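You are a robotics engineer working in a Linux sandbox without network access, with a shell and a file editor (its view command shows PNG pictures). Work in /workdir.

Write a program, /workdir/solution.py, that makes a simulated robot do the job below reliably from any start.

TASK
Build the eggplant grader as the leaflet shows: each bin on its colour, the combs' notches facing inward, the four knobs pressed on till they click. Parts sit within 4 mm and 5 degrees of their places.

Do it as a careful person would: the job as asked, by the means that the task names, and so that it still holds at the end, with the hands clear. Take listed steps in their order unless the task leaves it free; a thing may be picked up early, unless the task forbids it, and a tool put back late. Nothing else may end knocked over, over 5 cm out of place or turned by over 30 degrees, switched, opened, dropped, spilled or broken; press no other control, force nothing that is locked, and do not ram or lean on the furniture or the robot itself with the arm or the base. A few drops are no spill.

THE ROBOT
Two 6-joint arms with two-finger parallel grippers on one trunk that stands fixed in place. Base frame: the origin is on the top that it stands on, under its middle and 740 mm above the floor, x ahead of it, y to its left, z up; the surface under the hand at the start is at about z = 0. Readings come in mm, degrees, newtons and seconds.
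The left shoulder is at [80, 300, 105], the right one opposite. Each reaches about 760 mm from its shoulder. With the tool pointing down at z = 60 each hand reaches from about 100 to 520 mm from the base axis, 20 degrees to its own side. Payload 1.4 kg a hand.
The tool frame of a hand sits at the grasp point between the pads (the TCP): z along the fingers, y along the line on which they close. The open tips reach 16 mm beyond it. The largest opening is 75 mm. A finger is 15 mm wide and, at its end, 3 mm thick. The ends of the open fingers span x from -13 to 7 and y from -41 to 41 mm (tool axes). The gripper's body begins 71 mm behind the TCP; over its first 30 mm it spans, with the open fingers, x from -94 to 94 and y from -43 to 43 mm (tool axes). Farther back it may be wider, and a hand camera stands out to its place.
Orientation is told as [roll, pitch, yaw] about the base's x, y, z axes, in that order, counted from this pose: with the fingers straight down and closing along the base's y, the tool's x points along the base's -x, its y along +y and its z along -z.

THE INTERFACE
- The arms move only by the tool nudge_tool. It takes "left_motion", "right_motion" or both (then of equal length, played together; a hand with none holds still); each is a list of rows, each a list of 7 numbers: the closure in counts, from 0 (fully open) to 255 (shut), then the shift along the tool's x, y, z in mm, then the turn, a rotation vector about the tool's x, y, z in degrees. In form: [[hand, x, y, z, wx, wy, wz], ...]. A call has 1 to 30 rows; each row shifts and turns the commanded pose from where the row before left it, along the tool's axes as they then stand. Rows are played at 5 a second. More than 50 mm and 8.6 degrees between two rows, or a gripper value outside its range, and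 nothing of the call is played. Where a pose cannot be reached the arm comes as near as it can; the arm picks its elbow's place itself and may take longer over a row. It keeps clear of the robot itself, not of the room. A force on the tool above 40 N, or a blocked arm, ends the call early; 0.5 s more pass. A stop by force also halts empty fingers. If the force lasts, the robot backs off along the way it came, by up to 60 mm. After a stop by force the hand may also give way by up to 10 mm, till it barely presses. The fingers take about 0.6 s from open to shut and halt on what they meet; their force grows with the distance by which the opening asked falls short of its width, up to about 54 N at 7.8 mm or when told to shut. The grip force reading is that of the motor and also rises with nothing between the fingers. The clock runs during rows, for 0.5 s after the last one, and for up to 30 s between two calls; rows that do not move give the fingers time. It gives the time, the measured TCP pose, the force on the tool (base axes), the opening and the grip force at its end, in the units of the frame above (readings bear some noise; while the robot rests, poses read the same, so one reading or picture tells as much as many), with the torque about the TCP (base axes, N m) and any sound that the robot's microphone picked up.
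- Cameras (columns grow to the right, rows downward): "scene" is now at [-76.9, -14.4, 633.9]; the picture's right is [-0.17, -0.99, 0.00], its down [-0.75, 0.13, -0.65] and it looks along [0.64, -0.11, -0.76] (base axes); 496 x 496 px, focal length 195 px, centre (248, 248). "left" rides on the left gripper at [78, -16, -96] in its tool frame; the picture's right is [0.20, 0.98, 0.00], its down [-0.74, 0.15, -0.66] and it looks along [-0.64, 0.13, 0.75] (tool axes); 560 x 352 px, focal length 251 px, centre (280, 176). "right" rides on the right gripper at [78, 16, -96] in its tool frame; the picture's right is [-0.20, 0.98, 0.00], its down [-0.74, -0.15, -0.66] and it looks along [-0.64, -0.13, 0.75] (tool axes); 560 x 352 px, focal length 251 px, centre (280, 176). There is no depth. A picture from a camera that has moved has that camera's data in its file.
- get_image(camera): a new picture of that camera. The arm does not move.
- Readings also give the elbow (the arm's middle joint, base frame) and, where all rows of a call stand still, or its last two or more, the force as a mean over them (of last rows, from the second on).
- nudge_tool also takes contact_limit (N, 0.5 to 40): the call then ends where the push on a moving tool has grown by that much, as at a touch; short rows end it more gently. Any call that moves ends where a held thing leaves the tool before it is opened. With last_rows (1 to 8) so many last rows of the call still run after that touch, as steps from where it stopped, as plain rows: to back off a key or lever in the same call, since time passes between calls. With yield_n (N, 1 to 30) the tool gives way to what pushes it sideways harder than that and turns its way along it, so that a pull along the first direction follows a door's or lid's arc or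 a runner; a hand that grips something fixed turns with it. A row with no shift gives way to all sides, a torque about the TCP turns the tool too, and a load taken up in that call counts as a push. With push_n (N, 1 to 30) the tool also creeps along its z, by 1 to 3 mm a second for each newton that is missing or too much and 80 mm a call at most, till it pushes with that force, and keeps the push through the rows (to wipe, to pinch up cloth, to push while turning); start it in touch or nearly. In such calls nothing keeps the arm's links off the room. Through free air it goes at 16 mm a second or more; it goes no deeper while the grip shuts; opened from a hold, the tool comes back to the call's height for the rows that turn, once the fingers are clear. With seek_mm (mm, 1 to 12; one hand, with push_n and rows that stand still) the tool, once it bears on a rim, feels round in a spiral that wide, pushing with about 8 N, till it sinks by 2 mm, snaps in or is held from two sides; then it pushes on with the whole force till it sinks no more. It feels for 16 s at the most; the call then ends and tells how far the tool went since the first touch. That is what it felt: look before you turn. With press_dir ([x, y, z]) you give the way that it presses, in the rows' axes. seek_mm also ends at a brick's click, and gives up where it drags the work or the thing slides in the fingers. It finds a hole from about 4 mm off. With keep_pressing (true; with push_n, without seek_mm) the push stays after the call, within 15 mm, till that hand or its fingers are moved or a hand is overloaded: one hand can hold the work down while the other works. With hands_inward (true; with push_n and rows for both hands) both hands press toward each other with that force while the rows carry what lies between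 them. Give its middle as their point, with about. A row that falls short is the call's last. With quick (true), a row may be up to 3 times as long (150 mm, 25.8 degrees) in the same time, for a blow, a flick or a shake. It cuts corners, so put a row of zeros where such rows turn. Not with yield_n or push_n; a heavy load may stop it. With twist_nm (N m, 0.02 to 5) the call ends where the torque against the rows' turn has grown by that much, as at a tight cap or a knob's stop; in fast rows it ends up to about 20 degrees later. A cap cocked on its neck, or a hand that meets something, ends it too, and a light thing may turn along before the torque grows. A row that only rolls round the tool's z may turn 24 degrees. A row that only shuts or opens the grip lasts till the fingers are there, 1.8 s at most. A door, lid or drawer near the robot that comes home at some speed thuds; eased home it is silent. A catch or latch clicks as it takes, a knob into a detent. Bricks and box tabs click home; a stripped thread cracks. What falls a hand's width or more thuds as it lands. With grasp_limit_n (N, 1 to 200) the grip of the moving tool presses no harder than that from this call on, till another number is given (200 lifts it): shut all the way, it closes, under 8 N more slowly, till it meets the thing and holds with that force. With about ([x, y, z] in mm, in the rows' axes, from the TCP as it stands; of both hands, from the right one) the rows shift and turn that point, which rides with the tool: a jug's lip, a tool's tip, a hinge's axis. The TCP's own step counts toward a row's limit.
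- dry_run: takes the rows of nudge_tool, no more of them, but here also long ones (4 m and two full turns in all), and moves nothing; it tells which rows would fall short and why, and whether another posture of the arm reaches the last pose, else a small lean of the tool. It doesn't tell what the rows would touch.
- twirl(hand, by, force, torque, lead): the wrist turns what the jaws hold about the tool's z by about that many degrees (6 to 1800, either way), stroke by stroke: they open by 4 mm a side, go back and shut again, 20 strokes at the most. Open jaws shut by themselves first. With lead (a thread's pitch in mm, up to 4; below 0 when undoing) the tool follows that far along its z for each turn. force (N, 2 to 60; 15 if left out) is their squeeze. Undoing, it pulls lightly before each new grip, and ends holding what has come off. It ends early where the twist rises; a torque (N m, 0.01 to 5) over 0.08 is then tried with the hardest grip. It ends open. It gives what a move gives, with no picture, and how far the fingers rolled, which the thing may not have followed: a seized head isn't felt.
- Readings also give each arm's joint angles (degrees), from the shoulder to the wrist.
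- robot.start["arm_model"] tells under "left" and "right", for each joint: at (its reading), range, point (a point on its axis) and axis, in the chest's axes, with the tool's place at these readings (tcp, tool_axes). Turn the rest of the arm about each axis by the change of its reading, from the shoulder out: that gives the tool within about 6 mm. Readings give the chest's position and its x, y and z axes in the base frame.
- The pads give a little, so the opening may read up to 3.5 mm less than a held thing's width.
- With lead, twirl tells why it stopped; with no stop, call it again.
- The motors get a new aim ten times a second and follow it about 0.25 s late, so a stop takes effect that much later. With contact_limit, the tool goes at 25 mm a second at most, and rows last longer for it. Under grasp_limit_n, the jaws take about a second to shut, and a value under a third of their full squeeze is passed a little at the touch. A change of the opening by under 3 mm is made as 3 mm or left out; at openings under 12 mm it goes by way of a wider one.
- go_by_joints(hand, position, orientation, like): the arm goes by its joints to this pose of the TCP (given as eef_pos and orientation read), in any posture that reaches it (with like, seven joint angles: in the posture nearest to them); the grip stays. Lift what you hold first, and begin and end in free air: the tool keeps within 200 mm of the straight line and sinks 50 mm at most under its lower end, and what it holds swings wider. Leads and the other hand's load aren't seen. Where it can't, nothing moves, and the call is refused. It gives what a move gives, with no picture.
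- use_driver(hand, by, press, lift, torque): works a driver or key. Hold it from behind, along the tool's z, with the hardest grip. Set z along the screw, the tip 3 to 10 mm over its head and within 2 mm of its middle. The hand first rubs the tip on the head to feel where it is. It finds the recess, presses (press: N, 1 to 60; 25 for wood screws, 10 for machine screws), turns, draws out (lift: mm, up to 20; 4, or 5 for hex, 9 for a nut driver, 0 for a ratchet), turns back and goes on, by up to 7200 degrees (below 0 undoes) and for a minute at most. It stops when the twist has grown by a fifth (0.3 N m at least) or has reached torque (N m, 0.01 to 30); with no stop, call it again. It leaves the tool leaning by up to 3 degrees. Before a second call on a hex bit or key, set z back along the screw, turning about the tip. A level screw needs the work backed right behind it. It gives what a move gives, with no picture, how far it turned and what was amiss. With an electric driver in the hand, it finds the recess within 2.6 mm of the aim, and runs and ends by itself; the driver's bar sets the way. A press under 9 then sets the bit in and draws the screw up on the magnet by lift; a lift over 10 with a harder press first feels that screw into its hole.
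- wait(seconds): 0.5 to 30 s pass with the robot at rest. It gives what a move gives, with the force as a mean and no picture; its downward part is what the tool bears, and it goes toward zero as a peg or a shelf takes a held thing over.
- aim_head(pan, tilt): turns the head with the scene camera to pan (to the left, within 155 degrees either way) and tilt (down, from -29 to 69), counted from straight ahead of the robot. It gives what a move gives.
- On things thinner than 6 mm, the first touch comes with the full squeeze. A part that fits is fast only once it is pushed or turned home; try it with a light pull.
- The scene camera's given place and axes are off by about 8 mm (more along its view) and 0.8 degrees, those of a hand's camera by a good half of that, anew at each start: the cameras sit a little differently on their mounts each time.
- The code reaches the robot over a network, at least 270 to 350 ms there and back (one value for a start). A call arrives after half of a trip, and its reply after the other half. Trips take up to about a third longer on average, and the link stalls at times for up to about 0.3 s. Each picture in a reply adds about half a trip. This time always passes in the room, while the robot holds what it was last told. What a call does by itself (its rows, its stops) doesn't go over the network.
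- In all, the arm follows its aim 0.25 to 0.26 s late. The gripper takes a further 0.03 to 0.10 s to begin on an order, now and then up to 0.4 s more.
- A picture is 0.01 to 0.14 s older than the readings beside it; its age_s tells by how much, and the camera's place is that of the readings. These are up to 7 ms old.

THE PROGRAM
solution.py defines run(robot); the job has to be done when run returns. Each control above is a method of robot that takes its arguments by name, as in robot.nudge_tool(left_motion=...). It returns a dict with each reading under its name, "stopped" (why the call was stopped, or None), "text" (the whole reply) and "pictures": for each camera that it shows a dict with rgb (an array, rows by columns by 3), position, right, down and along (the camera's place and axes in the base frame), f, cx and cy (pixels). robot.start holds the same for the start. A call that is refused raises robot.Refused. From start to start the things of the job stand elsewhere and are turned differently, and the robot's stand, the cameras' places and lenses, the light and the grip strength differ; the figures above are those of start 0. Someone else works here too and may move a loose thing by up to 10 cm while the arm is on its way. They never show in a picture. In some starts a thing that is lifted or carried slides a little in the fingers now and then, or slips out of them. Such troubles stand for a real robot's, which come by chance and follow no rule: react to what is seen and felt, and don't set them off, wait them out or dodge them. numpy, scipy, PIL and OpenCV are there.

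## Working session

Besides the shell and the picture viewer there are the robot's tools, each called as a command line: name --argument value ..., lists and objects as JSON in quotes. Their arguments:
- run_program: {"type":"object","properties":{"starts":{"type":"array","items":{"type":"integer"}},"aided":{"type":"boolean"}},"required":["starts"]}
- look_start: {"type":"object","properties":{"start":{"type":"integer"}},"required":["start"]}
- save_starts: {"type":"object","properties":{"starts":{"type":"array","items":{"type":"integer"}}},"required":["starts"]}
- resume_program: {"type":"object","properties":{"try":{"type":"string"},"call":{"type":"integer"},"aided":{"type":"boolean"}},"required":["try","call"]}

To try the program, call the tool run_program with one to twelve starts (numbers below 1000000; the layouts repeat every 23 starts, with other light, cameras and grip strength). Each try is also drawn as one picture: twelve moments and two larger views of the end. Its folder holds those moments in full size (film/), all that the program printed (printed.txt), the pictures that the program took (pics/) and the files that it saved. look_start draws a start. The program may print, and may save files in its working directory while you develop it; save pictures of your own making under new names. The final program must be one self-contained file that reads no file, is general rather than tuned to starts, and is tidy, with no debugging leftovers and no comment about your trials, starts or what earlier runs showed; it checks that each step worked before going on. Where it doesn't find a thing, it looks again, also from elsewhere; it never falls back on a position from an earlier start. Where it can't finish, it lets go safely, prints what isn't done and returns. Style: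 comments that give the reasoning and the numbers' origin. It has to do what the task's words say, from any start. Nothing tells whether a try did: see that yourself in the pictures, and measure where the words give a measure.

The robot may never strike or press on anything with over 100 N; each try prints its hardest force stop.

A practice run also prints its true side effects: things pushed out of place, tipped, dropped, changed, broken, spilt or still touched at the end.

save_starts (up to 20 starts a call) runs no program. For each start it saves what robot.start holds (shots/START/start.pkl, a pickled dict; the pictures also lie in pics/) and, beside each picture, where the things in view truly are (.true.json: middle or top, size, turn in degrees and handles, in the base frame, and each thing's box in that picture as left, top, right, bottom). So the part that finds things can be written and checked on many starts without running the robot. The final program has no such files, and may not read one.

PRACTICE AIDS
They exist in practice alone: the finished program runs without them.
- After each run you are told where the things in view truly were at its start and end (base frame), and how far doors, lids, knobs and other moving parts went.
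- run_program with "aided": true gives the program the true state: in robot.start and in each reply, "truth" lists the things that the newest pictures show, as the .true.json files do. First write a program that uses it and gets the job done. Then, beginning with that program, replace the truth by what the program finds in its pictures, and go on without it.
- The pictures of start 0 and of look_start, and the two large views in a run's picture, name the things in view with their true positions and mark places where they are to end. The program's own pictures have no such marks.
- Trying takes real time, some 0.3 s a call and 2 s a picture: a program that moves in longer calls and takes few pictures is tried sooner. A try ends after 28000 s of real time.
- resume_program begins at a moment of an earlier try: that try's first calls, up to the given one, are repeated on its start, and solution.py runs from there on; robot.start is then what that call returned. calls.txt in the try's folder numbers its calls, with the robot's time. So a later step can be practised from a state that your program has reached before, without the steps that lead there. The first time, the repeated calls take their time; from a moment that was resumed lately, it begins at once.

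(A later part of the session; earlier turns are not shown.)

```bash
cd /workdir; cat dev/p90_job.py dev/p65_grips.py dev/p40_belief.py
```

```text
# ---------------------------------------------------------------------------
# The job
# ---------------------------------------------------------------------------

class Job:
    def __init__(self, robot):
        self.world = world = World(robot)
        self.planner = Planner(world)
        self.scout = Scout(world, self.planner)
        self.fitter = Fitter(world, self.planner, self.scout)

        def part(name, shape, grips, colour=None, **search):
            thing = world.add(name, shape, **search)
            thing.grips, thing.colour = grips, colour
            return thing

        # Big things come first: what is found is masked in the search for the rest.
        self.leaflet = world.add("leaflet", leaflet_shape(), grain=6, period=360)
        self.base = world.add("base", base_shape(), grain=6, period=360)
        self.base.give = spread(0.6, 0, 0, 0.2)
        grips = bin_grips(bin_shape("red"))
        self.bins = [part(f"{colour} bin", bin_shape(colour), grips, colour, grain=5) for colour in CELLS]
        holder = world.add("comb holder", holder_shape(), period=360)
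        self.combs = []
        for colour, T in (("green", flat(-27, 0, 0, HOLDER_FLOOR)), ("white", flat(27, 0, 180, HOLDER_FLOOR))):
            shape = comb_shape(colour)
            self.combs.append(part(f"{colour} comb", shape, comb_grips(shape, colour), colour))
            self.combs[-1].put(holder, T, [0.8, 2, 0.2, 0.2, 0.3, 0.4])
            self.combs[-1].give = np.array([0.4, 0.4, 0.05, 0.05, 1.2, 0.2])       # it rocks in its slot
        rack = world.add("rod rest", rack_shape(), grain=3, period=360)
        grips = rod_grips(rod_shape())
        self.rods = [part("rod", rod_shape(), grips, grain=3) for _ in RACK_SLOTS]
        for rod, x in zip(self.rods, RACK_SLOTS):
            rod.put(rack, pose((x, 0, RACK_HEIGHT)), [0.4, 1, 0.2, 0.1, 0.1, 0.2])
        grips = keeper_grips(keeper_shape())
        self.keepers = [part("keeper bar", keeper_shape(), grips, grain=3.5, proof=0.76)      # shadows look like it
                        for _ in range(2)]
        grips = knob_grips(knob_shape())
        self.knobs = [part("knob", knob_shape(), grips, grain=2.5, period=1) for _ in range(4)]

    def prepare(self):
        world, scout = self.world, self.scout
        for arm in world.arms:             # straight up and back from the table
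            arm.run_through([REST])
        scout.overview(0.65)
        for thing in (self.leaflet, self.base):
            if not thing.found():
                raise Mishap(f"the {thing.name} is not to be seen")
            thing.confirmed = True
        for arm in world.arms:
            scout.tune(arm, self.base)
        world.look(world.head)
        scout.survey()

    def build(self):
        """The leaflet's steps.  The bins are looked over again before the rods shut them in."""
        bins = self.bin_seats()
        for seats in (bins, bins + self.comb_seats(), self.rod_seats(), self.keeper_seats(), self.knob_seats()):
            for _ in range(3):
                self.fill(seats)
                self.fitter.inspect(seats)
                if all(seat.part for seat in seats):
                    break
            else:
                self.fill(seats)

    def fill(self, seats):
        """Fill the empty seats in their order; but of parts that are all alike, take the easiest first."""
        while empty := [seat for seat in seats if not seat.part]:
            empty = [seat for seat in empty if seat.parts == empty[0].parts]
            parts = [part for part in empty[0].parts if part not in [seat.part for seat in seats]]
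            ease = np.array([[self.planner.ease(part, part.pose(), seat) if part.found() else np.inf
                              for seat in empty] for part in parts])
            rows, columns = linear_sum_assignment(np.minimum(ease, 20))
            k = ease[rows, columns].argmin()
            self.fitter.install(parts[rows[k]], empty[columns[k]])

    def bin_seats(self):
        """From the far end on: each is held by the wall that faces the cells still empty."""
        base = self.base
        store = np.mean([part.pose()[:3, 3] for part in self.bins], 0)
        ends = [((0, y, 0), base) for y in (-BIN_FOOT[1], BIN_FOOT[1])]
        return [Seat([part], base, flat(CELLS[part.colour], 0, 0, BOARD), RIB_HEIGHT, ends, (2.5, 2.5), lift=BIN_HEIGHT + 15)
                for part in self.bins[::1 if apply(inv(base.pose()), store)[0] > 0 else -1]]

    def comb_seats(self):
        ends = [((0, y, 0), self.base) for y in (-90, 90)]
        return [Seat([part], self.base, flat(side * SLOT, 0, 90 + 90 * side, BOARD), RAIL_TOP - BOARD, ends, (1.0, 3.0), 2.5)
                for part, side in zip(self.combs, (-1, 1))]

    def rod_seats(self):
        return [RodSeat(self.rods, self.base, self.combs, number) for number in range(4)]

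    def keeper_seats(self):
        return [Seat(self.keepers, comb, pose(COMB_TOP[comb.colour] * UP), PIN_LENGTH, [((0, y, 0), comb) for y in (-PIN, PIN)])
                for comb in self.combs]

    def knob_seats(self):
        return [Seat(self.knobs, comb, pose((0, y, COMB_TOP[comb.colour] + KEEPER_HEIGHT)), PIN_LENGTH - KEEPER_HEIGHT,
                     [((0, 0, 0), comb)], clicks=True) for comb in self.combs for y in (-PIN, PIN)]


# ---------------------------------------------------------------------------
# How the parts may be held, and where they belong
# ---------------------------------------------------------------------------

BACK_OFF = 45.0              # a hand comes and goes this far along its fingers
LEANS = np.arange(-52.5, 53, 7.5)
HALF_TURN = flat(0, 0, 180)


def backed(T, distance=BACK_OFF):
    return T @ pose((0, 0, -distance))


def raised(T, height):
    return T + height * (pose(UP) - np.eye(4))


def placed(T, balls):
    """Centres (..., n, 3) of balls that ride with the poses T (..., 4, 4)."""
    return balls[:, :3] @ np.swapaxes(T[..., :3, :3], -1, -2) + T[..., None, :3, 3]


class Grips:
    """The tool poses, in a part's axes, at which it can be pinched, each with a cost."""

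    def __init__(self, shape, pinches, width, wide, weight, alike=(np.eye(4), HALF_TURN)):
        """pinches: (point, direction of closing, cost); wide: the opening to come with;
        weight: in N, as the arm feels it; alike: the turns that leave the part looking the same."""
        self.width, self.wide, self.weight, self.alike = width, wide, weight, np.array(alike)
        self.loose = max(width + 8, 13.0)         # smaller openings are reached by way of a wider one
        poses, costs = [], []
        for point, across, cost in pinches:
            for y in (across, -across):
                for lean in LEANS:
                    z = rot(y, lean) @ unit(y * y[2] - UP)
                    poses.append(pose(point - PINCH * z, np.c_[np.cross(y, z), y, z]))
                    costs.append(cost + (lean / 45) ** 2)
        poses, room = np.array(poses), np.inf
        for hand in HANDS:
            balls = hand_balls(hand, wide)
            for back in (0, 15, 30):
                far = shape.distance(placed(backed(poses, back), balls), balls[:, 3] + 12)
                room = np.minimum(room, (far - 1.15 * balls[:, 3]).min(1))
        self.poses = poses[room > 2.5]
        self.costs = (costs + ramp(room, 6, 2.5))[room > 2.5]
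        corners = shape.hull()
        edges = [dotted([a, b], 10) for a in corners for b in corners if (b > a).sum() == 1 and (b >= a).all()]
        self.outline = np.unique(np.concatenate(edges), axis=0)


def bin_grips(shape):
    """By a wall, which slopes by 2 degrees: the gap between two bins is too narrow for a finger."""
    pinches = []
    for k in (-1, 1):
        pinches += [(np.array([k * 26.35, y, 30]), rot("y", 2 * k)[:, 0], abs(y) / 40) for y in (-30, -15, 0, 15, 30)]
        pinches += [(np.array([x, k * 73.8, 30]), rot("x", -2.4 * k)[:, 1], 2.0) for x in (-10, 0, 10)]
    return Grips(shape, pinches, 3.0, 24.0, 0.5)


def comb_grips(shape, colour):
    """Below the pockets; the farther from the middle, the more its weight twists it in the fingers."""
    pinches = [(np.array([0, y, COMB_TOP[colour] - 21]), np.eye(3)[0], (y / 28) ** 2) for y in range(-50, 51, 10)]
    return Grips(shape, pinches, 16.0, 34.0, COMB_TOP[colour] / 44, [np.eye(4)])


def rod_grips(shape):
    """Near the middle; with the very tips only if it lies on the table."""
    pinches = [(np.array([0.0, y, 0]), rot("y", roll)[:, 0], (y / 25) ** 2 + (roll / 45) ** 2)
               for y in (-30, -15, 0, 15, 30) for roll in range(-40, 41, 10)]
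    pinches += [(np.array([0.0, y, z]), np.eye(3)[0], (y / 25) ** 2 + z) for y in (-15, 0, 15) for z in (3.5, 5)]
    return Grips(shape, pinches, 2 * ROD_RADIUS, 22.0, 0.6,
                 [pose(R=rot("z", end) @ rot("y", roll)) for end in (0, 180) for roll in range(-80, 81, 10)])


def keeper_grips(shape):
    pinches = [(np.array([0, y, z]), np.eye(3)[0], (y / 40) ** 2 + (z - 8.5) / 4)
               for y in range(-60, 61, 15) for z in (8.5, 10, 11.5)]
    return Grips(shape, pinches, 16.0, 34.0, 0.4)


def knob_grips(shape):
    pinches = [(z * UP, rot("z", yaw)[:, 0], (z - 9) / 4) for yaw in range(0, 180, 15) for z in (9, 10.5, 12)]
    return Grips(shape, pinches, 2 * KNOB_RADIUS, 36.0, 0.0, [flat(0, 0, yaw) for yaw in range(0, 360, 15)])


# The part's ends (across, along, up; from their places) before and after one of them goes in,
# and how far off (across, along) that end may be for it.
Stage = namedtuple("Stage", "hover sunk window")


class Seat:
    """Where a part belongs: a pose in its parent's axes."""

    TOLERANCE, TILT = 3.3, 3.5   # the task's 4 mm and 5 degrees, less what the pictures may be off

    def __init__(self, parts, parent, T, depth, ends, window=(1.0, 1.0), slide=0.0, lift=None, clicks=False):
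        """parts: those that may go here; depth: how far a part sinks after it can first touch;
        ends: [(point of the part, what takes it)]; slide: how far short of its stop the first end may go in;
        lift: height at which it is in the open; clicks: whether it has to be pressed home."""
        self.parts, self.part = parts, None
        self.drop = 0.0              # how far over its resting place a part is let go
        self.parent, self.T, self.depth, self.ends, self.clicks = parent, T, depth, ends, clicks
        self.window, self.slide, self.lift = np.array(window), slide, lift or depth + 20
        self.roomy = min(window) > 2 and not slide

    def points(self):
        return np.array([point for point, _ in self.ends], float)

    def takers(self):
        return list(dict.fromkeys(taker for _, taker in self.ends if taker))

    def relative(self):
        return self.T

    def pose(self):
        return self.parent.pose() @ self.relative() if self.parent else self.relative()

    def _axes(self):
        """Level axes: across, along (from the first end to the last) and up."""
        along = unit(self.pose()[:3, 1] * [1, 1, 0]) * (-1 if self.ends[0][0][1] > 0 else 1)
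        return np.c_[np.cross(along, UP), along, UP]

    def miss(self, T):
        """How far from their places the ends are with the part at T."""
        return (apply(T, self.points()) - apply(self.pose(), self.points())) @ self._axes()

    def missed_by(self, miss):
        """The part's pose at which its ends are that far from their places."""
        T = self.pose()
        ends = apply(T, self.points())
        to = ends + miss @ self._axes().T
        R = turn(np.degrees(np.cross(unit(ends[-1] - ends[0]), unit(to[-1] - to[0])))) @ T[:3, :3]
        return pose(to[0] - R @ self.points()[0], R)

    def stages(self):
        """A long part goes in one end first, so that only one thing at a time has to be hit.

        Where it can, that end enters short of its stop and then slides up against it, which frees
        the other end lengthwise; the sides then guide it down like the blades of scissors.
        """
        def at(slide, heights, lowest):
            return np.array([(0, slide, max(self.depth + height, lowest)) for height in heights[:len(self.ends)]])

        if self.roomy:
            return [Stage(at(0, (2, 2), 0.5), at(0, (-5, -5), 0.5), self.window)]
        first = Stage(at(self.slide, (2, 11), 0.5), at(self.slide, (-6, 3), -0.5), self.window)
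        if self.slide:
            beyond = -0.8 * self.slide             # the soft wrist makes a newton or less of this
            return [first, Stage(at(beyond, (-6.5, 3), 0.5), at(beyond, (-11, -9), -0.5), self.window)]
        return [first, Stage(at(0, (-7, 2), 0.5), at(0, (-12, -6), -0.5), self.window)][:len(self.ends)]

    def holds(self, T):
        """Whether a part at T is in it: on a rim it would be higher by the whole depth, or tilted."""
        miss = min((self.miss(T @ turned) for turned in (np.eye(4), HALF_TURN)), key=np.linalg.norm)
        return (np.hypot(*miss[:, :2].T).max() < self.TOLERANCE and np.abs(miss[:, 2]).max() < max(0.6 * self.depth, 3.0)
                and T[:3, 2] @ self.pose()[:3, 2] > np.cos(np.radians(self.TILT)))

    def ends_in(self, T):
        """How many of the ends, from the first on, have gone in with the part at T."""
        return int(np.cumprod(self.miss(T)[:, 2] < max(self.depth - 2.4, 3.0)).sum())


class RodSeat(Seat):
    """Between a pocket of the tall comb and the one across from it, wherever the combs stand."""

    TOLERANCE, TILT = 6.5, 180   # half a pocket: once in, a rod has less play than pictures of it have scatter

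    def __init__(self, rods, base, combs, number):
        # A rod is round, so it finds its pocket from some millimetres off.
        ends = [((0, -ROD_HALF, 0), combs[0]), ((0, ROD_HALF, 0), combs[1])]
        super().__init__(rods, base, None, POCKET_DEPTH, ends, (3.0, 4.0), 4.5)
        self.pockets = [(comb, (POCKET_BACK, k * POCKETS[comb.colour][number], COMB_TOP[comb.colour] - POCKET_DEPTH + ROD_RADIUS))
                        for comb, k in zip(combs, (1, -1))]

    def relative(self):
        a, b = (apply(comb.relative(), pocket) for comb, pocket in self.pockets)
        along = unit(b - a)
        across = unit(np.cross(along, UP))
        return pose((a + b) / 2, np.c_[across, along, np.cross(across, along)])


class Hunt:
    """Where an opening may truly be, given the spots at which a part has failed to go in."""

    SPOTS = np.mgrid[-3:3.1:0.25, -3:3.1:0.25].reshape(2, -1).T

    def __init__(self, window):
        self.window = window
        self.odds = (1 + (self.SPOTS ** 2).sum(1)) ** -2.5      # pictures place it within a millimetre, mostly

    def _hits(self, landings):
        return np.exp(-0.7 * cdist(landings / self.window, self.SPOTS / self.window) ** 3)

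    def aim(self):
        return self.SPOTS[(self._hits(self.SPOTS) @ self.odds).argmax()]

    def failed(self, landing):
        self.odds = self.odds * (1 - 0.9 * self._hits(landing[None])[0])


# ---------------------------------------------------------------------------
# What is believed: one Kalman filter over the arms' errors and the things' poses
# ---------------------------------------------------------------------------

class Belief:
    """Mean x and covariance P.  Functions of x come with the entries that they use."""

    def __init__(self):
        self.x, self.P = np.zeros(0), np.zeros((0, 0))

    def add(self, spread):
        block = len(self.x) + np.arange(len(spread))
        self.x = np.r_[self.x, np.zeros(len(spread))]
        self.P = block_diag(self.P, np.diag(np.square(spread)))
        return block

    def loosen(self, block, spread):
        self.P[block, block] += np.square(spread)

    def fade(self, block, keep, spread):
        """Forget all but a share of what is known beyond the block's usual spread."""
        self.x[block] *= keep
        self.P[block] *= keep
        self.P[:, block] *= keep
        self.loosen(block, np.sqrt(1 - keep ** 2) * np.asarray(spread))

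    def slopes(self, function, used):
        def of_used(values):
            x = self.x.copy()
            x[used] = values
            return function(x)

        A = np.zeros((len(function(self.x)), len(self.x)))
        A[:, used] = jacobian(of_used, self.x[used])
        return A

    def covariance(self, function, used):
        A = self.slopes(function, used)
        return A @ self.P @ A.T

    def directions(self, function, used):
        """Columns D such that x + D w, with w of unit spread, covers all that function can tell."""
        A = self.slopes(function, used)
        values, vectors = np.linalg.eigh(A @ self.P @ A.T)
        return self.P @ A.T @ vectors[:, values > 1e-5] / np.sqrt(values[values > 1e-5])

    def take(self, D, w, cov):
        self.x = self.x + D @ w
        self.P = self.P - D @ (np.eye(len(w)) - cov) @ D.T

    def require(self, function, used):
        """Learn that function(x) is 0, give or take 1."""
        D = self.directions(function, used)
        w = np.zeros(D.shape[1])
        for _ in range(3):
            J = jacobian(lambda v: function(self.x + D @ v), w)
            H = J.T @ J + np.eye(len(w))
            w = w - np.linalg.solve(H, J.T @ function(self.x + D @ w) + w)
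        self.take(D, w, np.linalg.inv(H))


def spread(across, up, tilt, yaw):
    """Spreads of a pose (mm, degrees) for a parent whose z is up."""
    return np.array([across, across, up, tilt, tilt, yaw], float)


def difference(A, B):
    """Shift and turn from pose B to pose A, along the axes that both are given in."""
    return np.r_[A[:3, 3] - B[:3, 3], rotvec(A[:3, :3] @ B[:3, :3].T)]


class Thing:
    """Something whose pose is believed relative to its parent: a thing, a hand, or the table (None)."""

    def __init__(self, belief, name, shape, grain=4.0, period=180.0, proof=0.55):
        self.belief, self.name, self.shape = belief, name, shape
        self.grain, self.period = grain, period      # step of a search for it; its yaw's period
        self.proof = proof                           # the share of its edges that makes sure of it
        self.block = belief.add(np.zeros(6))
        self.parent = self.anchor = None
        self.last_place = None                       # on the table, under where it was when it was lost
        self.give = np.zeros(6)                      # how far it may move at a light touch
        self.seen = False                            # whether the newest picture showed it there
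        self.missed = False                          # whether a picture showed that it is not there
        self.confirmed = False                       # whether a hand's camera has shown it there
        self.viewpoints = []                         # from where it was seen lately, in its axes

    def found(self):
        return self.anchor is not None and (not isinstance(self.parent, Thing) or self.parent.found())

    def forget(self):
        if self.found():
            self.last_place = self.pose()[:3, 3] * [1, 1, 0]
        self.parent = self.anchor = None
        self.confirmed = self.missed = False

    def root(self):
        """What it lies on, or that lies on, down to the table."""
        return self.parent.root() if isinstance(self.parent, Thing) else self

    def relative(self, x=None):
        v = (self.belief.x if x is None else x)[self.block]
        return pose(self.anchor[:3, 3] + v[:3], turn(v[3:]) @ self.anchor[:3, :3])

    def pose(self, x=None):
        return self.parent.pose(x) @ self.relative(x) if self.parent else self.relative(x)

    def used(self):
        return np.r_[self.block, self.parent.used()] if self.parent else self.block

    def put(self, parent, T, unsure):
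        self.parent, self.anchor, self.viewpoints = parent, T, []
        self.belief.fade(self.block, 0.0, unsure)

    def attach(self, parent, turned=np.eye(4)):
        """Change the parent (and the own axes, for ones that look alike), keeping what is known."""
        def relative(x):
            return (inv(parent.pose(x)) if parent else np.eye(4)) @ self.pose(x) @ turned

        belief, anchor = self.belief, relative(self.belief.x)
        F = np.eye(len(belief.x))
        F[self.block] = belief.slopes(lambda x: difference(relative(x), anchor), uses(self, parent))
        belief.P = F @ belief.P @ F.T
        belief.x[self.block] = 0
        self.parent, self.anchor, self.viewpoints = parent, anchor, []

    def loosen(self, unsure):
        """It may have moved by that much along its parent's axes.  In a hand it turns about the pinch."""
        moves = np.diag(unsure).astype(float)
        if isinstance(self.parent, Arm):
            moves[3:, :3] = np.cross(np.radians(moves[3:, 3:]), self.relative()[:3, 3] - PINCH * UP)
        self.belief.P[np.ix_(self.block, self.block)] += moves.T @ moves

    def rests_at(self, place, play):
        """Learn that it has sunk into a place on its parent, where it has so many mm of play."""
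        def off(x):
            T = self.relative(x)
            return np.r_[(T - place)[:3, 3] / [play, play, 0.15], (T - place)[2, :2] / np.radians(0.1)]

        if self.relative()[:2, 1] @ place[:2, 1] < 0:          # one end looks like the other
            place = place @ flat(0, 0, 180)
        self.belief.require(off, self.block)


def uses(*owners):
    return np.unique(np.concatenate([owner.used() for owner in owners if owner]))


class Head:
    """The scene camera."""

    name = "scene"

    def __init__(self, belief, start):
        self.belief = belief
        self.picture = Picture(start["pictures"]["scene"])
        self.mount = belief.add([6, 6, 9, 0.8, 0.8, 0.8])          # as the interface tells
        self.play = belief.add(np.zeros(6))
        self.trunk = belief.add([6, 6, 0, 0, 0, 2.5])              # the arms' frame is a little off the head's

    def note_picture(self, picture):
        self.picture = picture

    def camera(self, x=None):
        x = self.belief.x if x is None else x
        return twist(x[self.trunk]) @ self.picture.camera @ twist(x[self.mount] + x[self.play])

    def used(self):
        return np.r_[self.mount, self.play, self.trunk]

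    def shake(self, share=1.0):
        self.belief.fade(self.play, 0.0, share * np.array([1, 1, 1, 0.2, 0.2, 0.2]))
```

```bash
cd /workdir; cat dev/p70_plan.py dev/p50_arm.py
```

```text
# ---------------------------------------------------------------------------
# Planning: keeping clear, routes, views and grasps
# ---------------------------------------------------------------------------

FREE_AREA = ((-330, 640), (-570, 480))     # clear of the walls; so is the table around things that lie beyond
TRAVEL_GAP = 15.0                          # mm: more than a moving arm strays from its path
REST = np.array([0.0, -33.0, 104.0, 63.0, 90.0, 0.0])      # the hand drawn in, 260 mm up
JOINT_WEIGHT = np.array([7.0, 7.0, 6.0, 3.5, 3.5, 2.0])    # about the mm that a degree moves the hand

Move = namedtuple("Move", "cost arm grasp alike seat")


class Planner:
    def __init__(self, world):
        self.world, self.random = world, world.random

    def clearance(self, arm, q, opening=None, ignore=(), floor=0.0, others=None):
        """For joint angles (n, 6): the least distance from the arm and its load to anything, up to 30 mm.

        others: the balls of the other arm, if not as it stands.
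        """
        world, q = self.world, np.reshape(q, (-1, 6))
        if len(q) > 200:
            return np.concatenate([self.clearance(arm, part, opening, ignore, floor, others)
                                   for part in np.array_split(q, len(q) // 200 + 1)])
        hand = hand_balls(arm.name, opening or arm.opening())
        if arm.held and arm.held not in ignore:
            load = apply(arm.held.relative(), arm.held.grips.outline)
            hand = np.r_[hand, np.c_[load, np.zeros(len(load))]]
        T, points, axes = arm.chain(q)
        links, in_hand = link_balls(points, axes), placed(T, hand)
        centres = np.concatenate([links[:, 2:, :3], in_hand], 1)
        radii = np.r_[link_balls(*chain(arm.name, REST)[1:])[2:, 3] + 8, hand[:, 3] + 4 * (hand[:, 3] > 0)]
        things = [t for t in world.known() if t.parent is not arm and t not in ignore]
        bodies = [(t.shape, t.pose()) for t in things] + [(world.stand, np.eye(4))]
        hulls = [apply(T, shape.hull()) for shape, T in bodies]
        area = np.array(FREE_AREA, float).T
        for t in world.known():
            if t.confirmed and not t.parent and t.name != "leaflet":
                corners = apply(t.pose(), t.shape.hull())[:, :2]
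                area = np.array([np.minimum(area[0], corners.min(0) - 65), np.maximum(area[1], corners.max(0) + 65)])
        inside = np.minimum(centres[..., :2] - area[0], area[1] - centres[..., :2]).min(-1)
        above = centres[..., 2] - floor * (np.arange(len(radii)) > 2)      # the upper arm cannot rise
        room = np.minimum(np.minimum(above, inside) - radii, 30.0)
        for (shape, T), hull in zip(bodies, hulls):
            low, high = hull.min(0), hull.max(0)
            near = np.nonzero(centres[..., 2] - radii < high[2] + 30)
            some, reach = centres[near], radii[near[1]] + 30
            rows = ((some[:, :2] > low[:2] - reach[:, None]) & (some[:, :2] < high[:2] + reach[:, None])).all(1)
            near, reach = (near[0][rows], near[1][rows]), reach[rows]
            room[near] = np.minimum(room[near], shape.distance(apply(inv(T), some[rows]), reach) - reach + 30)
        room = room.min(1)
        # The robot refuses poses that come near itself.
        own = np.linalg.norm(in_hand[:, ::3, None] - links[:, None, :6, :3], axis=3) - hand[::3, 3, None] - links[:, None, :6, 3]
        others = world.other(arm).balls() if others is None else others
        others = others[(others[:, 3] > 0) | (np.arange(len(others)) % 4 == 0)]
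        rows = (radii > 0) | (np.arange(len(radii)) % 4 == 0)
        apart = cdist(centres[:, rows].reshape(-1, 3), others[:, :3]) - others[:, 3]
        apart = apart.min(1).reshape(len(q), rows.sum()) - radii[rows]
        return np.minimum(room, np.minimum(own.min((1, 2), initial=99) - 5, apart.min(1) - 10))

    # --- routes

    def route(self, arm, goal, floor):
        """Corners of a path in joint space that keeps clear, or None.  It may begin and end in a tight spot."""
        start = arm.joints()
        ends = fk(arm.name, [start, goal])[:, :3, 3]
        tight = self.clearance(arm, [start, goal], floor=floor)
        if self.clearance(arm, goal, floor=-10) < 0:
            return None

        def free(q):
            far = cdist(fk(arm.name, q)[:, :3, 3], ends)
            return self.clearance(arm, q, floor=floor) >= np.minimum(TRAVEL_GAP, (tight - 2 + 0.2 * far).min(1))

        def passable(a, b):
            q = np.linspace(a, b, int(sweep(arm.name, a, b) / 9) + 3)
            return free(q[2::5]).all() and free(q).all()

        if passable(start, goal):
            return [goal]
        for count, width in ((60, 1.0), (250, 2.0)):
            nodes = start + self.random.uniform(-0.4, 1.4, (count, 1)).clip(0, 1) * (goal - start)
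            nodes[:, 1:4] += self.random.uniform(0, 0.9, (count, 1)) * (REST - nodes)[:, 1:4]
            nodes += width * self.random.normal(size=(count, 6)) * [4, 4, 4, 6, 6, 8]
            nodes = nodes[joint_room(nodes) > 2]
            nodes = np.r_[[start, goal], nodes[self.clearance(arm, nodes, floor=floor) > TRAVEL_GAP + 5]]
            lengths = cdist(nodes * JOINT_WEIGHT, nodes * JOINT_WEIGHT) + 60
            lengths[0, 1] = lengths[1, 0] = np.inf
            checked = set()
            for _ in range(count):                 # only the edges of the shortest path so far are checked
                before, path = dijkstra(lengths, indices=0, return_predecessors=True)[1], [1]
                while before[path[0]] >= 0:
                    path.insert(0, before[path[0]])
                if len(path) == 1:
                    break
                for a, b in zip(path, path[1:]):
                    if (a, b) not in checked and not passable(nodes[a], nodes[b]):
                        lengths[a, b] = lengths[b, a] = np.inf
                        break
                    checked.add((a, b))
                else:
                    return list(nodes[path[1:]])
        return None

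    def way_out(self, arm, T, least):
        """The tool pose straight above T, by least or more, from which the arm can best travel."""
        heights = least + np.arange(0, 90, 10.0)
        q = arm.solve(np.array([raised(T, height) for height in heights]))
        count = max(int(np.cumprod(joint_room(q) > 1).sum()), 1)
        room = self.clearance(arm, np.nan_to_num(q[:count]))
        return raised(T, heights[np.argmax(np.minimum(room, TRAVEL_GAP + 3) - 0.02 * heights[:count])])

    # --- views

    def _clear_ones(self, arm, q, **options):
        q = q[(joint_room(q) > 4) & (np.abs(q[:, 0]) < 100)]
        return q[self.clearance(arm, q, **options) >= TRAVEL_GAP + 5] if len(q) else q

    def views(self, arm, target, distances, **options):
        """Joint angles, in the clear, at which the target lies in the picture's free half, beyond the fingers."""
        count, picture = 5000, arm.picture
        pixels = self.random.uniform([picture.centre[0] - 110, 50], [picture.centre[0] + 110, 130], (count, 2))
        cameras = np.tile(np.eye(4), (count, 1, 1))
        cameras[:, :3, :3] = Rotation.from_quat(self.random.normal(size=(count, 4))).as_matrix()
        sight = np.einsum("nij,nj->ni", cameras[:, :3, :3], unit(picture.rays(pixels)))
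        cameras[:, :3, 3] = target - sight * self.random.uniform(*distances, (count, 1))
        return self._clear_ones(arm, arm.solve(cameras[sight[:, 2] < -0.1] @ inv(arm.lens())), **options)

    def blur(self, eye, thing, ends):
        """For each (point, other thing): how unsure a picture leaves the point's place on the other (3 x 3)."""
        world = self.world
        outline = world.outline(eye, [thing] + list({other for _, other in ends if other}))
        known = np.diag(spread(4, 4, 3, 3) ** -2)
        well_inside = eye.picture.inside(outline.pixels, 25)      # the view will not be just as planned

        def unsure(what, frame):
            rows = (outline.body == world.numbers([what])[0]) & well_inside
            return np.linalg.inv(outline.information(rows, frame) + known)[:3, :3]

        frames = [inv(eye.camera()) @ pose(apply(thing.pose(), point)) for point, _ in ends]
        return np.array([unsure(thing, frame) + (unsure(other, frame) if other else 0)
                         for frame, (_, other) in zip(frames, ends)])

    def best_views(self, arm, targets, distances, thing, ends, besides=None, **options):
        """Views of these targets; first those that add most to what the camera besides shows of the ends."""
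        given = np.linalg.inv(self.blur(besides, thing, ends)) if besides else 0

        def rated(q):
            with arm.imagined_at(q):
                unsure = np.linalg.inv(np.linalg.inv(self.blur(arm, thing, ends)) + given)
            way = np.linalg.norm((q - arm.joints()) * JOINT_WEIGHT)
            return np.einsum("nii,i->", unsure, [1, 1, 0.4]) * (1 + way / 1500), tuple(q)

        views = np.concatenate([self.views(arm, target, distances, **options) for target in targets])
        best = sorted(map(rated, self.random.permutation(views)[:50 if besides else 30]))
        for width in (5.0, 3.0) if besides and best else ():
            near = np.repeat([q for _, q in best[:3]], 20, axis=0) + self.random.normal(0, width, (20 * len(best[:3]), 6))
            best = sorted(best + list(map(rated, self.random.permutation(self._clear_ones(arm, near, **options))[:18])))
        return [np.array(q) for _, q in best]

    # --- grasps

    def _strain(self, arm, tools, lift):
        """A cost for working at these tool poses, by the nearness of joint stops; infinite if out of reach."""
        room = np.min([joint_room(arm.solve(T)) for T in (tools, backed(tools), raised(tools, lift))], 0)
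        return np.where(room > 3, 2 * ramp(room, 18, 3) ** 2, np.inf)

    def _crowding(self, arm, tools, part, opening):
        """A cost for the nearness of other things to the hand, at these poses and on the way there."""
        q = arm.solve(np.array([backed(tools, back) for back in (0, 20, BACK_OFF)]))
        with self.world.other(arm).imagined_at(REST):
            others = self.world.other(arm).balls()[:3]
        room = self.clearance(arm, q, opening, [part], floor=-8, others=others).reshape(3, -1).min(0)
        balls = hand_balls(arm.name, opening)
        lowest = (placed(tools, balls)[..., 2] - 1.2 * balls[:, 3]).min(1)
        return np.where((room > 2) & (lowest > 0.5), 2 * ramp(room, 9, 2), np.inf)

    def _costs(self, arm, part, T, seat):
        """Costs [alike, grasp] of taking a part from T to a seat, the things around left aside."""
        grips = part.grips
        there = seat.pose() @ grips.alike[:, None] @ grips.poses
        # A rod that was taken from one side and is put down from the other has its fingers askew.
        askew = (there[..., 2, 1] / 0.6) ** 2 + np.where(there[..., 2, 2] > -0.5, np.inf, 0)
        return grips.costs + self._strain(arm, T @ grips.poses, 35) + self._strain(arm, there, seat.lift) + askew

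    def ease(self, part, T, seat):
        return min(self._costs(arm, part, T, seat).min() for arm in self.world.arms)

    def direct(self, part, T, seat, banned=()):
        """The cheapest Move that takes a part from T to a seat in one grasp, or None."""
        grips, moves = part.grips, []
        for arm in self.world.arms:
            costs = self._costs(arm, part, T, seat)
            for other, grasp in banned:
                if other is arm:
                    costs += 3 * np.exp(-np.linalg.norm(grips.poses[:, :3, :3] - grasp[:3, :3], axis=(1, 2)) ** 2 / 0.2)
            usable = np.argsort(costs.min(0))[:min(np.isfinite(costs.min(0)).sum(), 250)]
            if not len(usable):
                continue
            costs = costs[:, usable] + self._crowding(arm, T @ grips.poses[usable], part, grips.wide)
            best = np.argsort(costs, axis=None)[:min(np.isfinite(costs).sum(), 250)]
            if not len(best):
                continue
            alike, grasp = np.unravel_index(best, costs.shape)
            there = seat.pose() @ grips.alike[alike] @ grips.poses[usable[grasp]]
            total = costs[alike, grasp] + self._crowding(arm, there, part, grips.loose)
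            k = total.argmin()
            if np.isfinite(total[k]):
                moves.append(Move(total[k], arm, grips.poses[usable[grasp[k]]], grips.alike[alike[k]], seat))
        return min(moves, key=lambda move: move.cost, default=None)

    def free_spots(self, part, count=400):
        """Seats for a part on the table, with room around."""
        world, height = self.world, -part.shape.low[2]
        spots = np.array([flat(*v, height) for v in self.random.uniform([110, -480, 0], [540, 380, 360], (count, 3))])
        points = placed(spots, part.grips.outline)
        room = np.min([shape.distance(apply(inv(T), points), 40).min(1) for shape, T in
                       [(t.shape, t.pose()) for t in world.known() if t is not part] + [(world.stand, np.eye(4))]], 0)
        room = np.minimum(room, (np.array(FREE_AREA)[:, 1] - 30 - points[..., :2]).min((1, 2)))
        return [Seat([part], None, T, 0.0, [((0, 0, 0), None)], (12.0, 12.0))
                for T in spots[(room > 25) & (points[..., 0].min(1) > 40)]]

    def put_down_spot(self, arm):
        """The nearest good Seat on the table for what the arm holds, or None."""
        part, spots = arm.held, self.free_spots(arm.held, 1500)
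        balls = hand_balls(arm.name, part.grips.loose)
        for spot in spots:                 # the fingers may reach below it
            spot.drop = max(1.5 - placed(spot.T @ inv(part.relative()), balls)[:, 2].min(), 0)
            spot.T = raised(spot.T, spot.drop)
        tools = np.reshape([spot.T for spot in spots], (-1, 4, 4)) @ inv(part.relative())
        costs = self._strain(arm, tools, 35) + np.linalg.norm(tools[:, :3, 3] - arm.pose()[:3, 3], axis=1) / 200
        return next((spots[k] for k in np.argsort(costs)[:30] if np.isfinite(costs[k])
                     and np.isfinite(self._crowding(arm, tools[[k]], part, part.grips.loose))), None)

    def move(self, part, seat, banned=()):
        """The next Move toward a seat: there, or to a spot on the table from which it can be taken anew."""
        T = part.pose()
        best = self.direct(part, T, seat, banned)
        if best and best.cost < 6:
            return best

        def promise(spot):
            return self.ease(part, T, spot) + self.ease(part, spot.pose(), seat)

        spots = self.free_spots(part, 3000 if len(part.grips.alike) < 3 else 100)
        for hope, k in sorted((promise(spot), k) for k, spot in enumerate(spots))[:12]:
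            if best and hope + 4 > best.cost:
                break
            first, second = self.direct(part, T, spots[k], banned), self.direct(part, spots[k].pose(), seat)
            if first and second and (not best or first.cost + second.cost + 4 < best.cost):
                best = first._replace(cost=first.cost + second.cost + 4)
        return best


# ---------------------------------------------------------------------------
# An arm: where its tool truly is, and how to get it somewhere
# ---------------------------------------------------------------------------

# The true joint angles differ from the read ones (degrees; from pictures of a known board) by
JOINT_OFFSET = [2.0, 2.0, 2.0, 3.0, 2.5, 3.0]        # a fixed amount,
SAG = np.array([0, 0.06, 0.16, 0.15, 0.4, 0.4])      # this much for each N m of weight,
DRIFT = np.array([0.15, 0.15, 0.2, 0.25, 0.2, 0.25])  # a rest that changes with the posture,
PLAY = np.array([0.12, 0.03, 0.03, 0.04, 0.06, 0.08])  # and backlash, anew after each move.
LINK_MASSES = (1.4, 1.0, 0.5, 0.9)                   # kg: upper arm, forearm, wrist, hand
FRICTION_LAG = [0.2, 0.35, 0.35, 0.4, 0.3, 0.3]      # degrees that a joint trails its command
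MOST_LEAD = np.array([0.5, 0.6, 0.7, 1.0, 0.8, 1.0])  # degrees that may be learnt on top of that
STIFFNESS = np.radians([80, 80, 80, 10, 10, 10])     # N m a degree, from pressing on the table
PUSH_STEP = 2.5                                      # N a row: the joints keep pace with each other
SLIP = np.array([1, 0.1, 1, 0.2, 1, 0.2])            # a held thing slides along the pads (tool axes)
PIVOT = np.array([0.2, 0.05, 0.2, 0.2, 1.5, 0.2])    # but a light touch only turns it between them


class Mishap(Exception):
    """A step did not go as planned."""


def weight_moments(hand, q):
    """Moment of the arm's own weight about each joint (N m)."""
    T, points, axes = chain(hand, q)
    centres = [points[1:3].mean(0), points[2:4].mean(0), points[3], apply(T, (-44, 0, -110))]
    moments = np.zeros(6)
    for centre, mass, last in zip(centres, LINK_MASSES, (1, 2, 3, 5)):
        about = np.cross(centre - points, -9.81e-3 * mass * UP)
        moments[:last + 1] += (about * axes).sum(1)[:last + 1]
    return moments


class Arm:
    """Joint angles are the true ones unless they are called read."""

    def __init__(self, robot, belief, hand, on_reply):
        self.robot, self.belief, self.name, self.on_reply = robot, belief, hand, on_reply
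        self.picture = Picture(robot.start["pictures"][hand])
        self.command = read_pose(robot.start, hand)
        self.command_known = False
        self.given_mount = inv(self.command) @ self.picture.camera
        self.read = read_joints(robot.start, hand)
        self.closure = 0
        self.held, self.held_width = None, 0.0
        self.offset = belief.add(JOINT_OFFSET)
        self.sag = belief.add(0.6 * SAG + 0.03)
        self.foot = belief.add([4, 4, 5, 0.8, 0.8, 0])
        self.drift = belief.add(DRIFT)
        self.play = belief.add(PLAY)
        self.tool = belief.add([0.7, 0.7, 1.5, 0.15, 0.15, 0.15])
        self.mount = belief.add([3, 3, 6, 0.5, 0.5, 0.5])        # as the interface tells
        self.lead = np.zeros(6)                                  # what the command needs on top
        self.lag = np.array(FRICTION_LAG)
        self.lift = self.lifting = 0.0                           # upward force of the fingers: wanted, commanded
        self.note(robot.start)

    # --- where it is

    def note(self, reading):
        self._note_pose(read_pose(reading, self.name), read_joints(reading, self.name))
        self.width = reading[self.name + "_width"]
        self.force = np.array(reading[self.name + "_wrist_force"], float)

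    def note_picture(self, picture):
        self.picture = picture
        self._note_pose(picture.camera @ inv(self.given_mount), self.read)

    def _note_pose(self, T, otherwise):
        read = ik(self.name, T)                                  # finer than the angles' own reading
        if np.isnan(read).any():
            read = otherwise
        moved = np.abs(read - self.read).max()
        if moved > 0.2:
            self.belief.fade(self.drift, np.exp(-(moved / 40) ** 1.5), DRIFT)
            self.belief.fade(self.play, np.exp(-moved), PLAY)
            if self.held:
                self.held.loosen(SLIP * min(0.08 + 0.02 * moved, 0.6))
        self.read, self.moments = read, weight_moments(self.name, read)

    def error(self, x, moments):
        return x[self.offset] + x[self.drift] + x[self.play] + (SAG + x[self.sag]) * moments

    def joints(self, x=None):
        return self.read + self.error(self.belief.x if x is None else x, self.moments)

    def flange(self, x=None):
        return twist((self.belief.x if x is None else x)[self.tool])

    def root(self, x=None):
        axis = pose(ARM_AXIS[self.name])
        return axis @ twist((self.belief.x if x is None else x)[self.foot]) @ inv(axis)

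    def pose(self, x=None):
        return self.root(x) @ fk(self.name, self.joints(x)) @ self.flange(x)

    def chain(self, q):
        """As chain(), with all that is known about this arm."""
        root, (T, points, axes) = self.root(), chain(self.name, q)
        return root @ T @ self.flange(), apply(root, points), axes @ root[:3, :3].T

    def lens(self, x=None):
        """The camera in the tool's axes."""
        return self.given_mount @ twist((self.belief.x if x is None else x)[self.mount])

    def camera(self, x=None):
        return self.pose(x) @ self.lens(x)

    def used(self):
        return np.r_[self.offset, self.sag, self.foot, self.drift, self.play, self.tool, self.mount]

    def shake(self, share=1.0):
        self.belief.loosen(self.drift, share * DRIFT)

    def solve(self, T):
        return ik(self.name, inv(self.root()) @ T @ inv(self.flange()))

    def gripping(self):
        return self.width > self.held_width / 2

    def opening(self):
        return round(4 * float(self.width)) / 4

    @contextmanager
    def imagined_at(self, q):
        """For as long as this lasts, believe that the joints are at q."""
        read, self.read = self.read, self.read + q - self.joints()
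        try:
            yield
        finally:
            self.read = read

    def balls(self):
        """Balls that cover the arm as it stands, in the base frame: links first, fingers last."""
        hand = hand_balls(self.name, self.opening())
        return np.r_[link_balls(*self.chain(self.joints())[1:]),
                     np.c_[apply(self.pose(), hand[:, :3]), hand[:, 3]]]

    # --- moving

    def _send(self, rows, **options):
        """Play rows; false if they were cut short, when the command is where the tool stopped."""
        for first in range(0, len(rows), 30):
            reply = self.robot.nudge_tool(**{self.name + "_motion": rows[first:first + 30]}, **options)
            self.on_reply(reply)
            cut_short = reply["stopped"] or "out of reach" in reply["text"]
            if cut_short:
                self.command, self.command_known = read_pose(reply, self.name), False
            if self.held and not self.gripping():
                raise Mishap(f"the {self.held.name} slipped out")
            if cut_short:
                return False
        return True

    def _row(self, step=np.eye(4)):
        return [self.closure] + untwist(step).tolist()

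    def _giving(self, q):
        """Degrees by which the joints give under the force of the fingers."""
        T, points, axes = chain(self.name, q)
        return (np.cross(apply(T, PINCH * UP) - points, self.lifting * UP) * axes).sum(1) / 1000 / STIFFNESS

    def _follow(self, path, **options):
        """Lead the joints along a path, ahead of it by what friction and load hold them back."""
        rows, before = [], self.joints()
        for q in path:
            read = q - self.error(self.belief.x, weight_moments(self.name, q))
            way = np.tanh((q - before) / 0.1)
            before = np.clip(before, q - 0.5, q + 0.5)
            self.lifting += np.clip(self.lift - self.lifting, -PUSH_STEP, PUSH_STEP)
            start, self.command = self.command, fk(self.name, read + self.lead + self.lag * way + self._giving(q))
            shift, angle = gap(start, self.command)
            count = int(max(shift / 45, angle / 8)) + 1          # a row may have 50 mm and 8.6 degrees
            poses = [blend(start, self.command, k / count) for k in range(count + 1)]
            rows += [self._row(inv(a) @ b) for a, b in zip(poses, poses[1:])]
        return self._send(rows + [self._row()] * 2, **options), read - self.read, way

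    def _learn(self, short, way):
        """Free joints need under a degree; more than that would only come from leaning on something."""
        short = np.clip(short, -1, 1)
        self.lead = np.clip(self.lead + 0.45 * short, -MOST_LEAD, MOST_LEAD)
        self.lag = np.clip(self.lag + 0.1 * short * way, 0.1, 0.5)

    def _fix_command(self):
        """Rows are steps from the command, so it has to be known; go_by_joints sets it outright."""
        angles = Rotation.from_matrix(self.command[:3, :3] @ DOWN).as_euler("xyz", degrees=True)
        try:
            self.on_reply(self.robot.go_by_joints(hand=self.name, position=self.command[:3, 3].tolist(),
                                                  orientation=angles.tolist()))
            self.command_known = True
        except self.robot.Refused:
            pass

    def run_through(self, corners):
        """Go along straight lines in joint space, through free air."""
        if not self.command_known and len(corners) and self.pose()[2, 3] > 60:
            self._fix_command()
        path, start = [], self.joints()
        for end in corners:
            # Gently off and gently to rest, so that the arm doesn't cut corners or shake its load
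            count = int(np.ceil(1.4 * max(sweep(self.name, start, end) / 36, np.abs(end - start).max() / 7)))
            shares = 0.5 - 0.5 * np.cos(np.pi * np.arange(1, count + 2) / (count + 1))
            path += [start + s * (end - start) for s in shares]
            start = end
        done, short, way = self._follow(path)
        if done:
            self._learn(short, way)
        return done

    def go(self, T, step=10.0, free=True, **options):
        """Take the tool straight to T, by step mm a row.  Unless free, it may be held back."""
        start = self.pose()
        shift, angle = gap(start, T)
        count = int(max(shift / step, angle * 4 / step, abs(self.lift - self.lifting) / PUSH_STEP)) + 1
        path = self.solve(np.array([blend(start, T, k / count) for k in range(1, count + 1)]))
        if joint_room(path).min() < -3:
            return False
        done, short, way = self._follow(path, **options)
        if done and free:
            self._learn(short, way)
        return done

    def settle(self, T, within, tries=4):
        """Go to T, and again while friction leaves the tool farther off than within.  Gives how far (mm)."""
        for _ in range(tries):
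            done = self.go(T)
            shift, angle = gap(self.pose(), T)
            if not done or max(shift, 1.5 * angle) < within:
                break
        return shift

    def open_to(self, opening):
        closure = int(round(255 * (1 - opening / FULL_OPENING)))
        if closure != self.closure:
            self.closure = closure
            self._send([self._row()] * 3)


def sweep(hand, a, b):
    """About how far the tool, or what it holds, goes between two sets of joint angles (mm)."""
    T = fk(hand, np.linspace(a, b, 6))
    return sum(shift + 1.5 * angle for shift, angle in map(gap, T, T[1:]))
```

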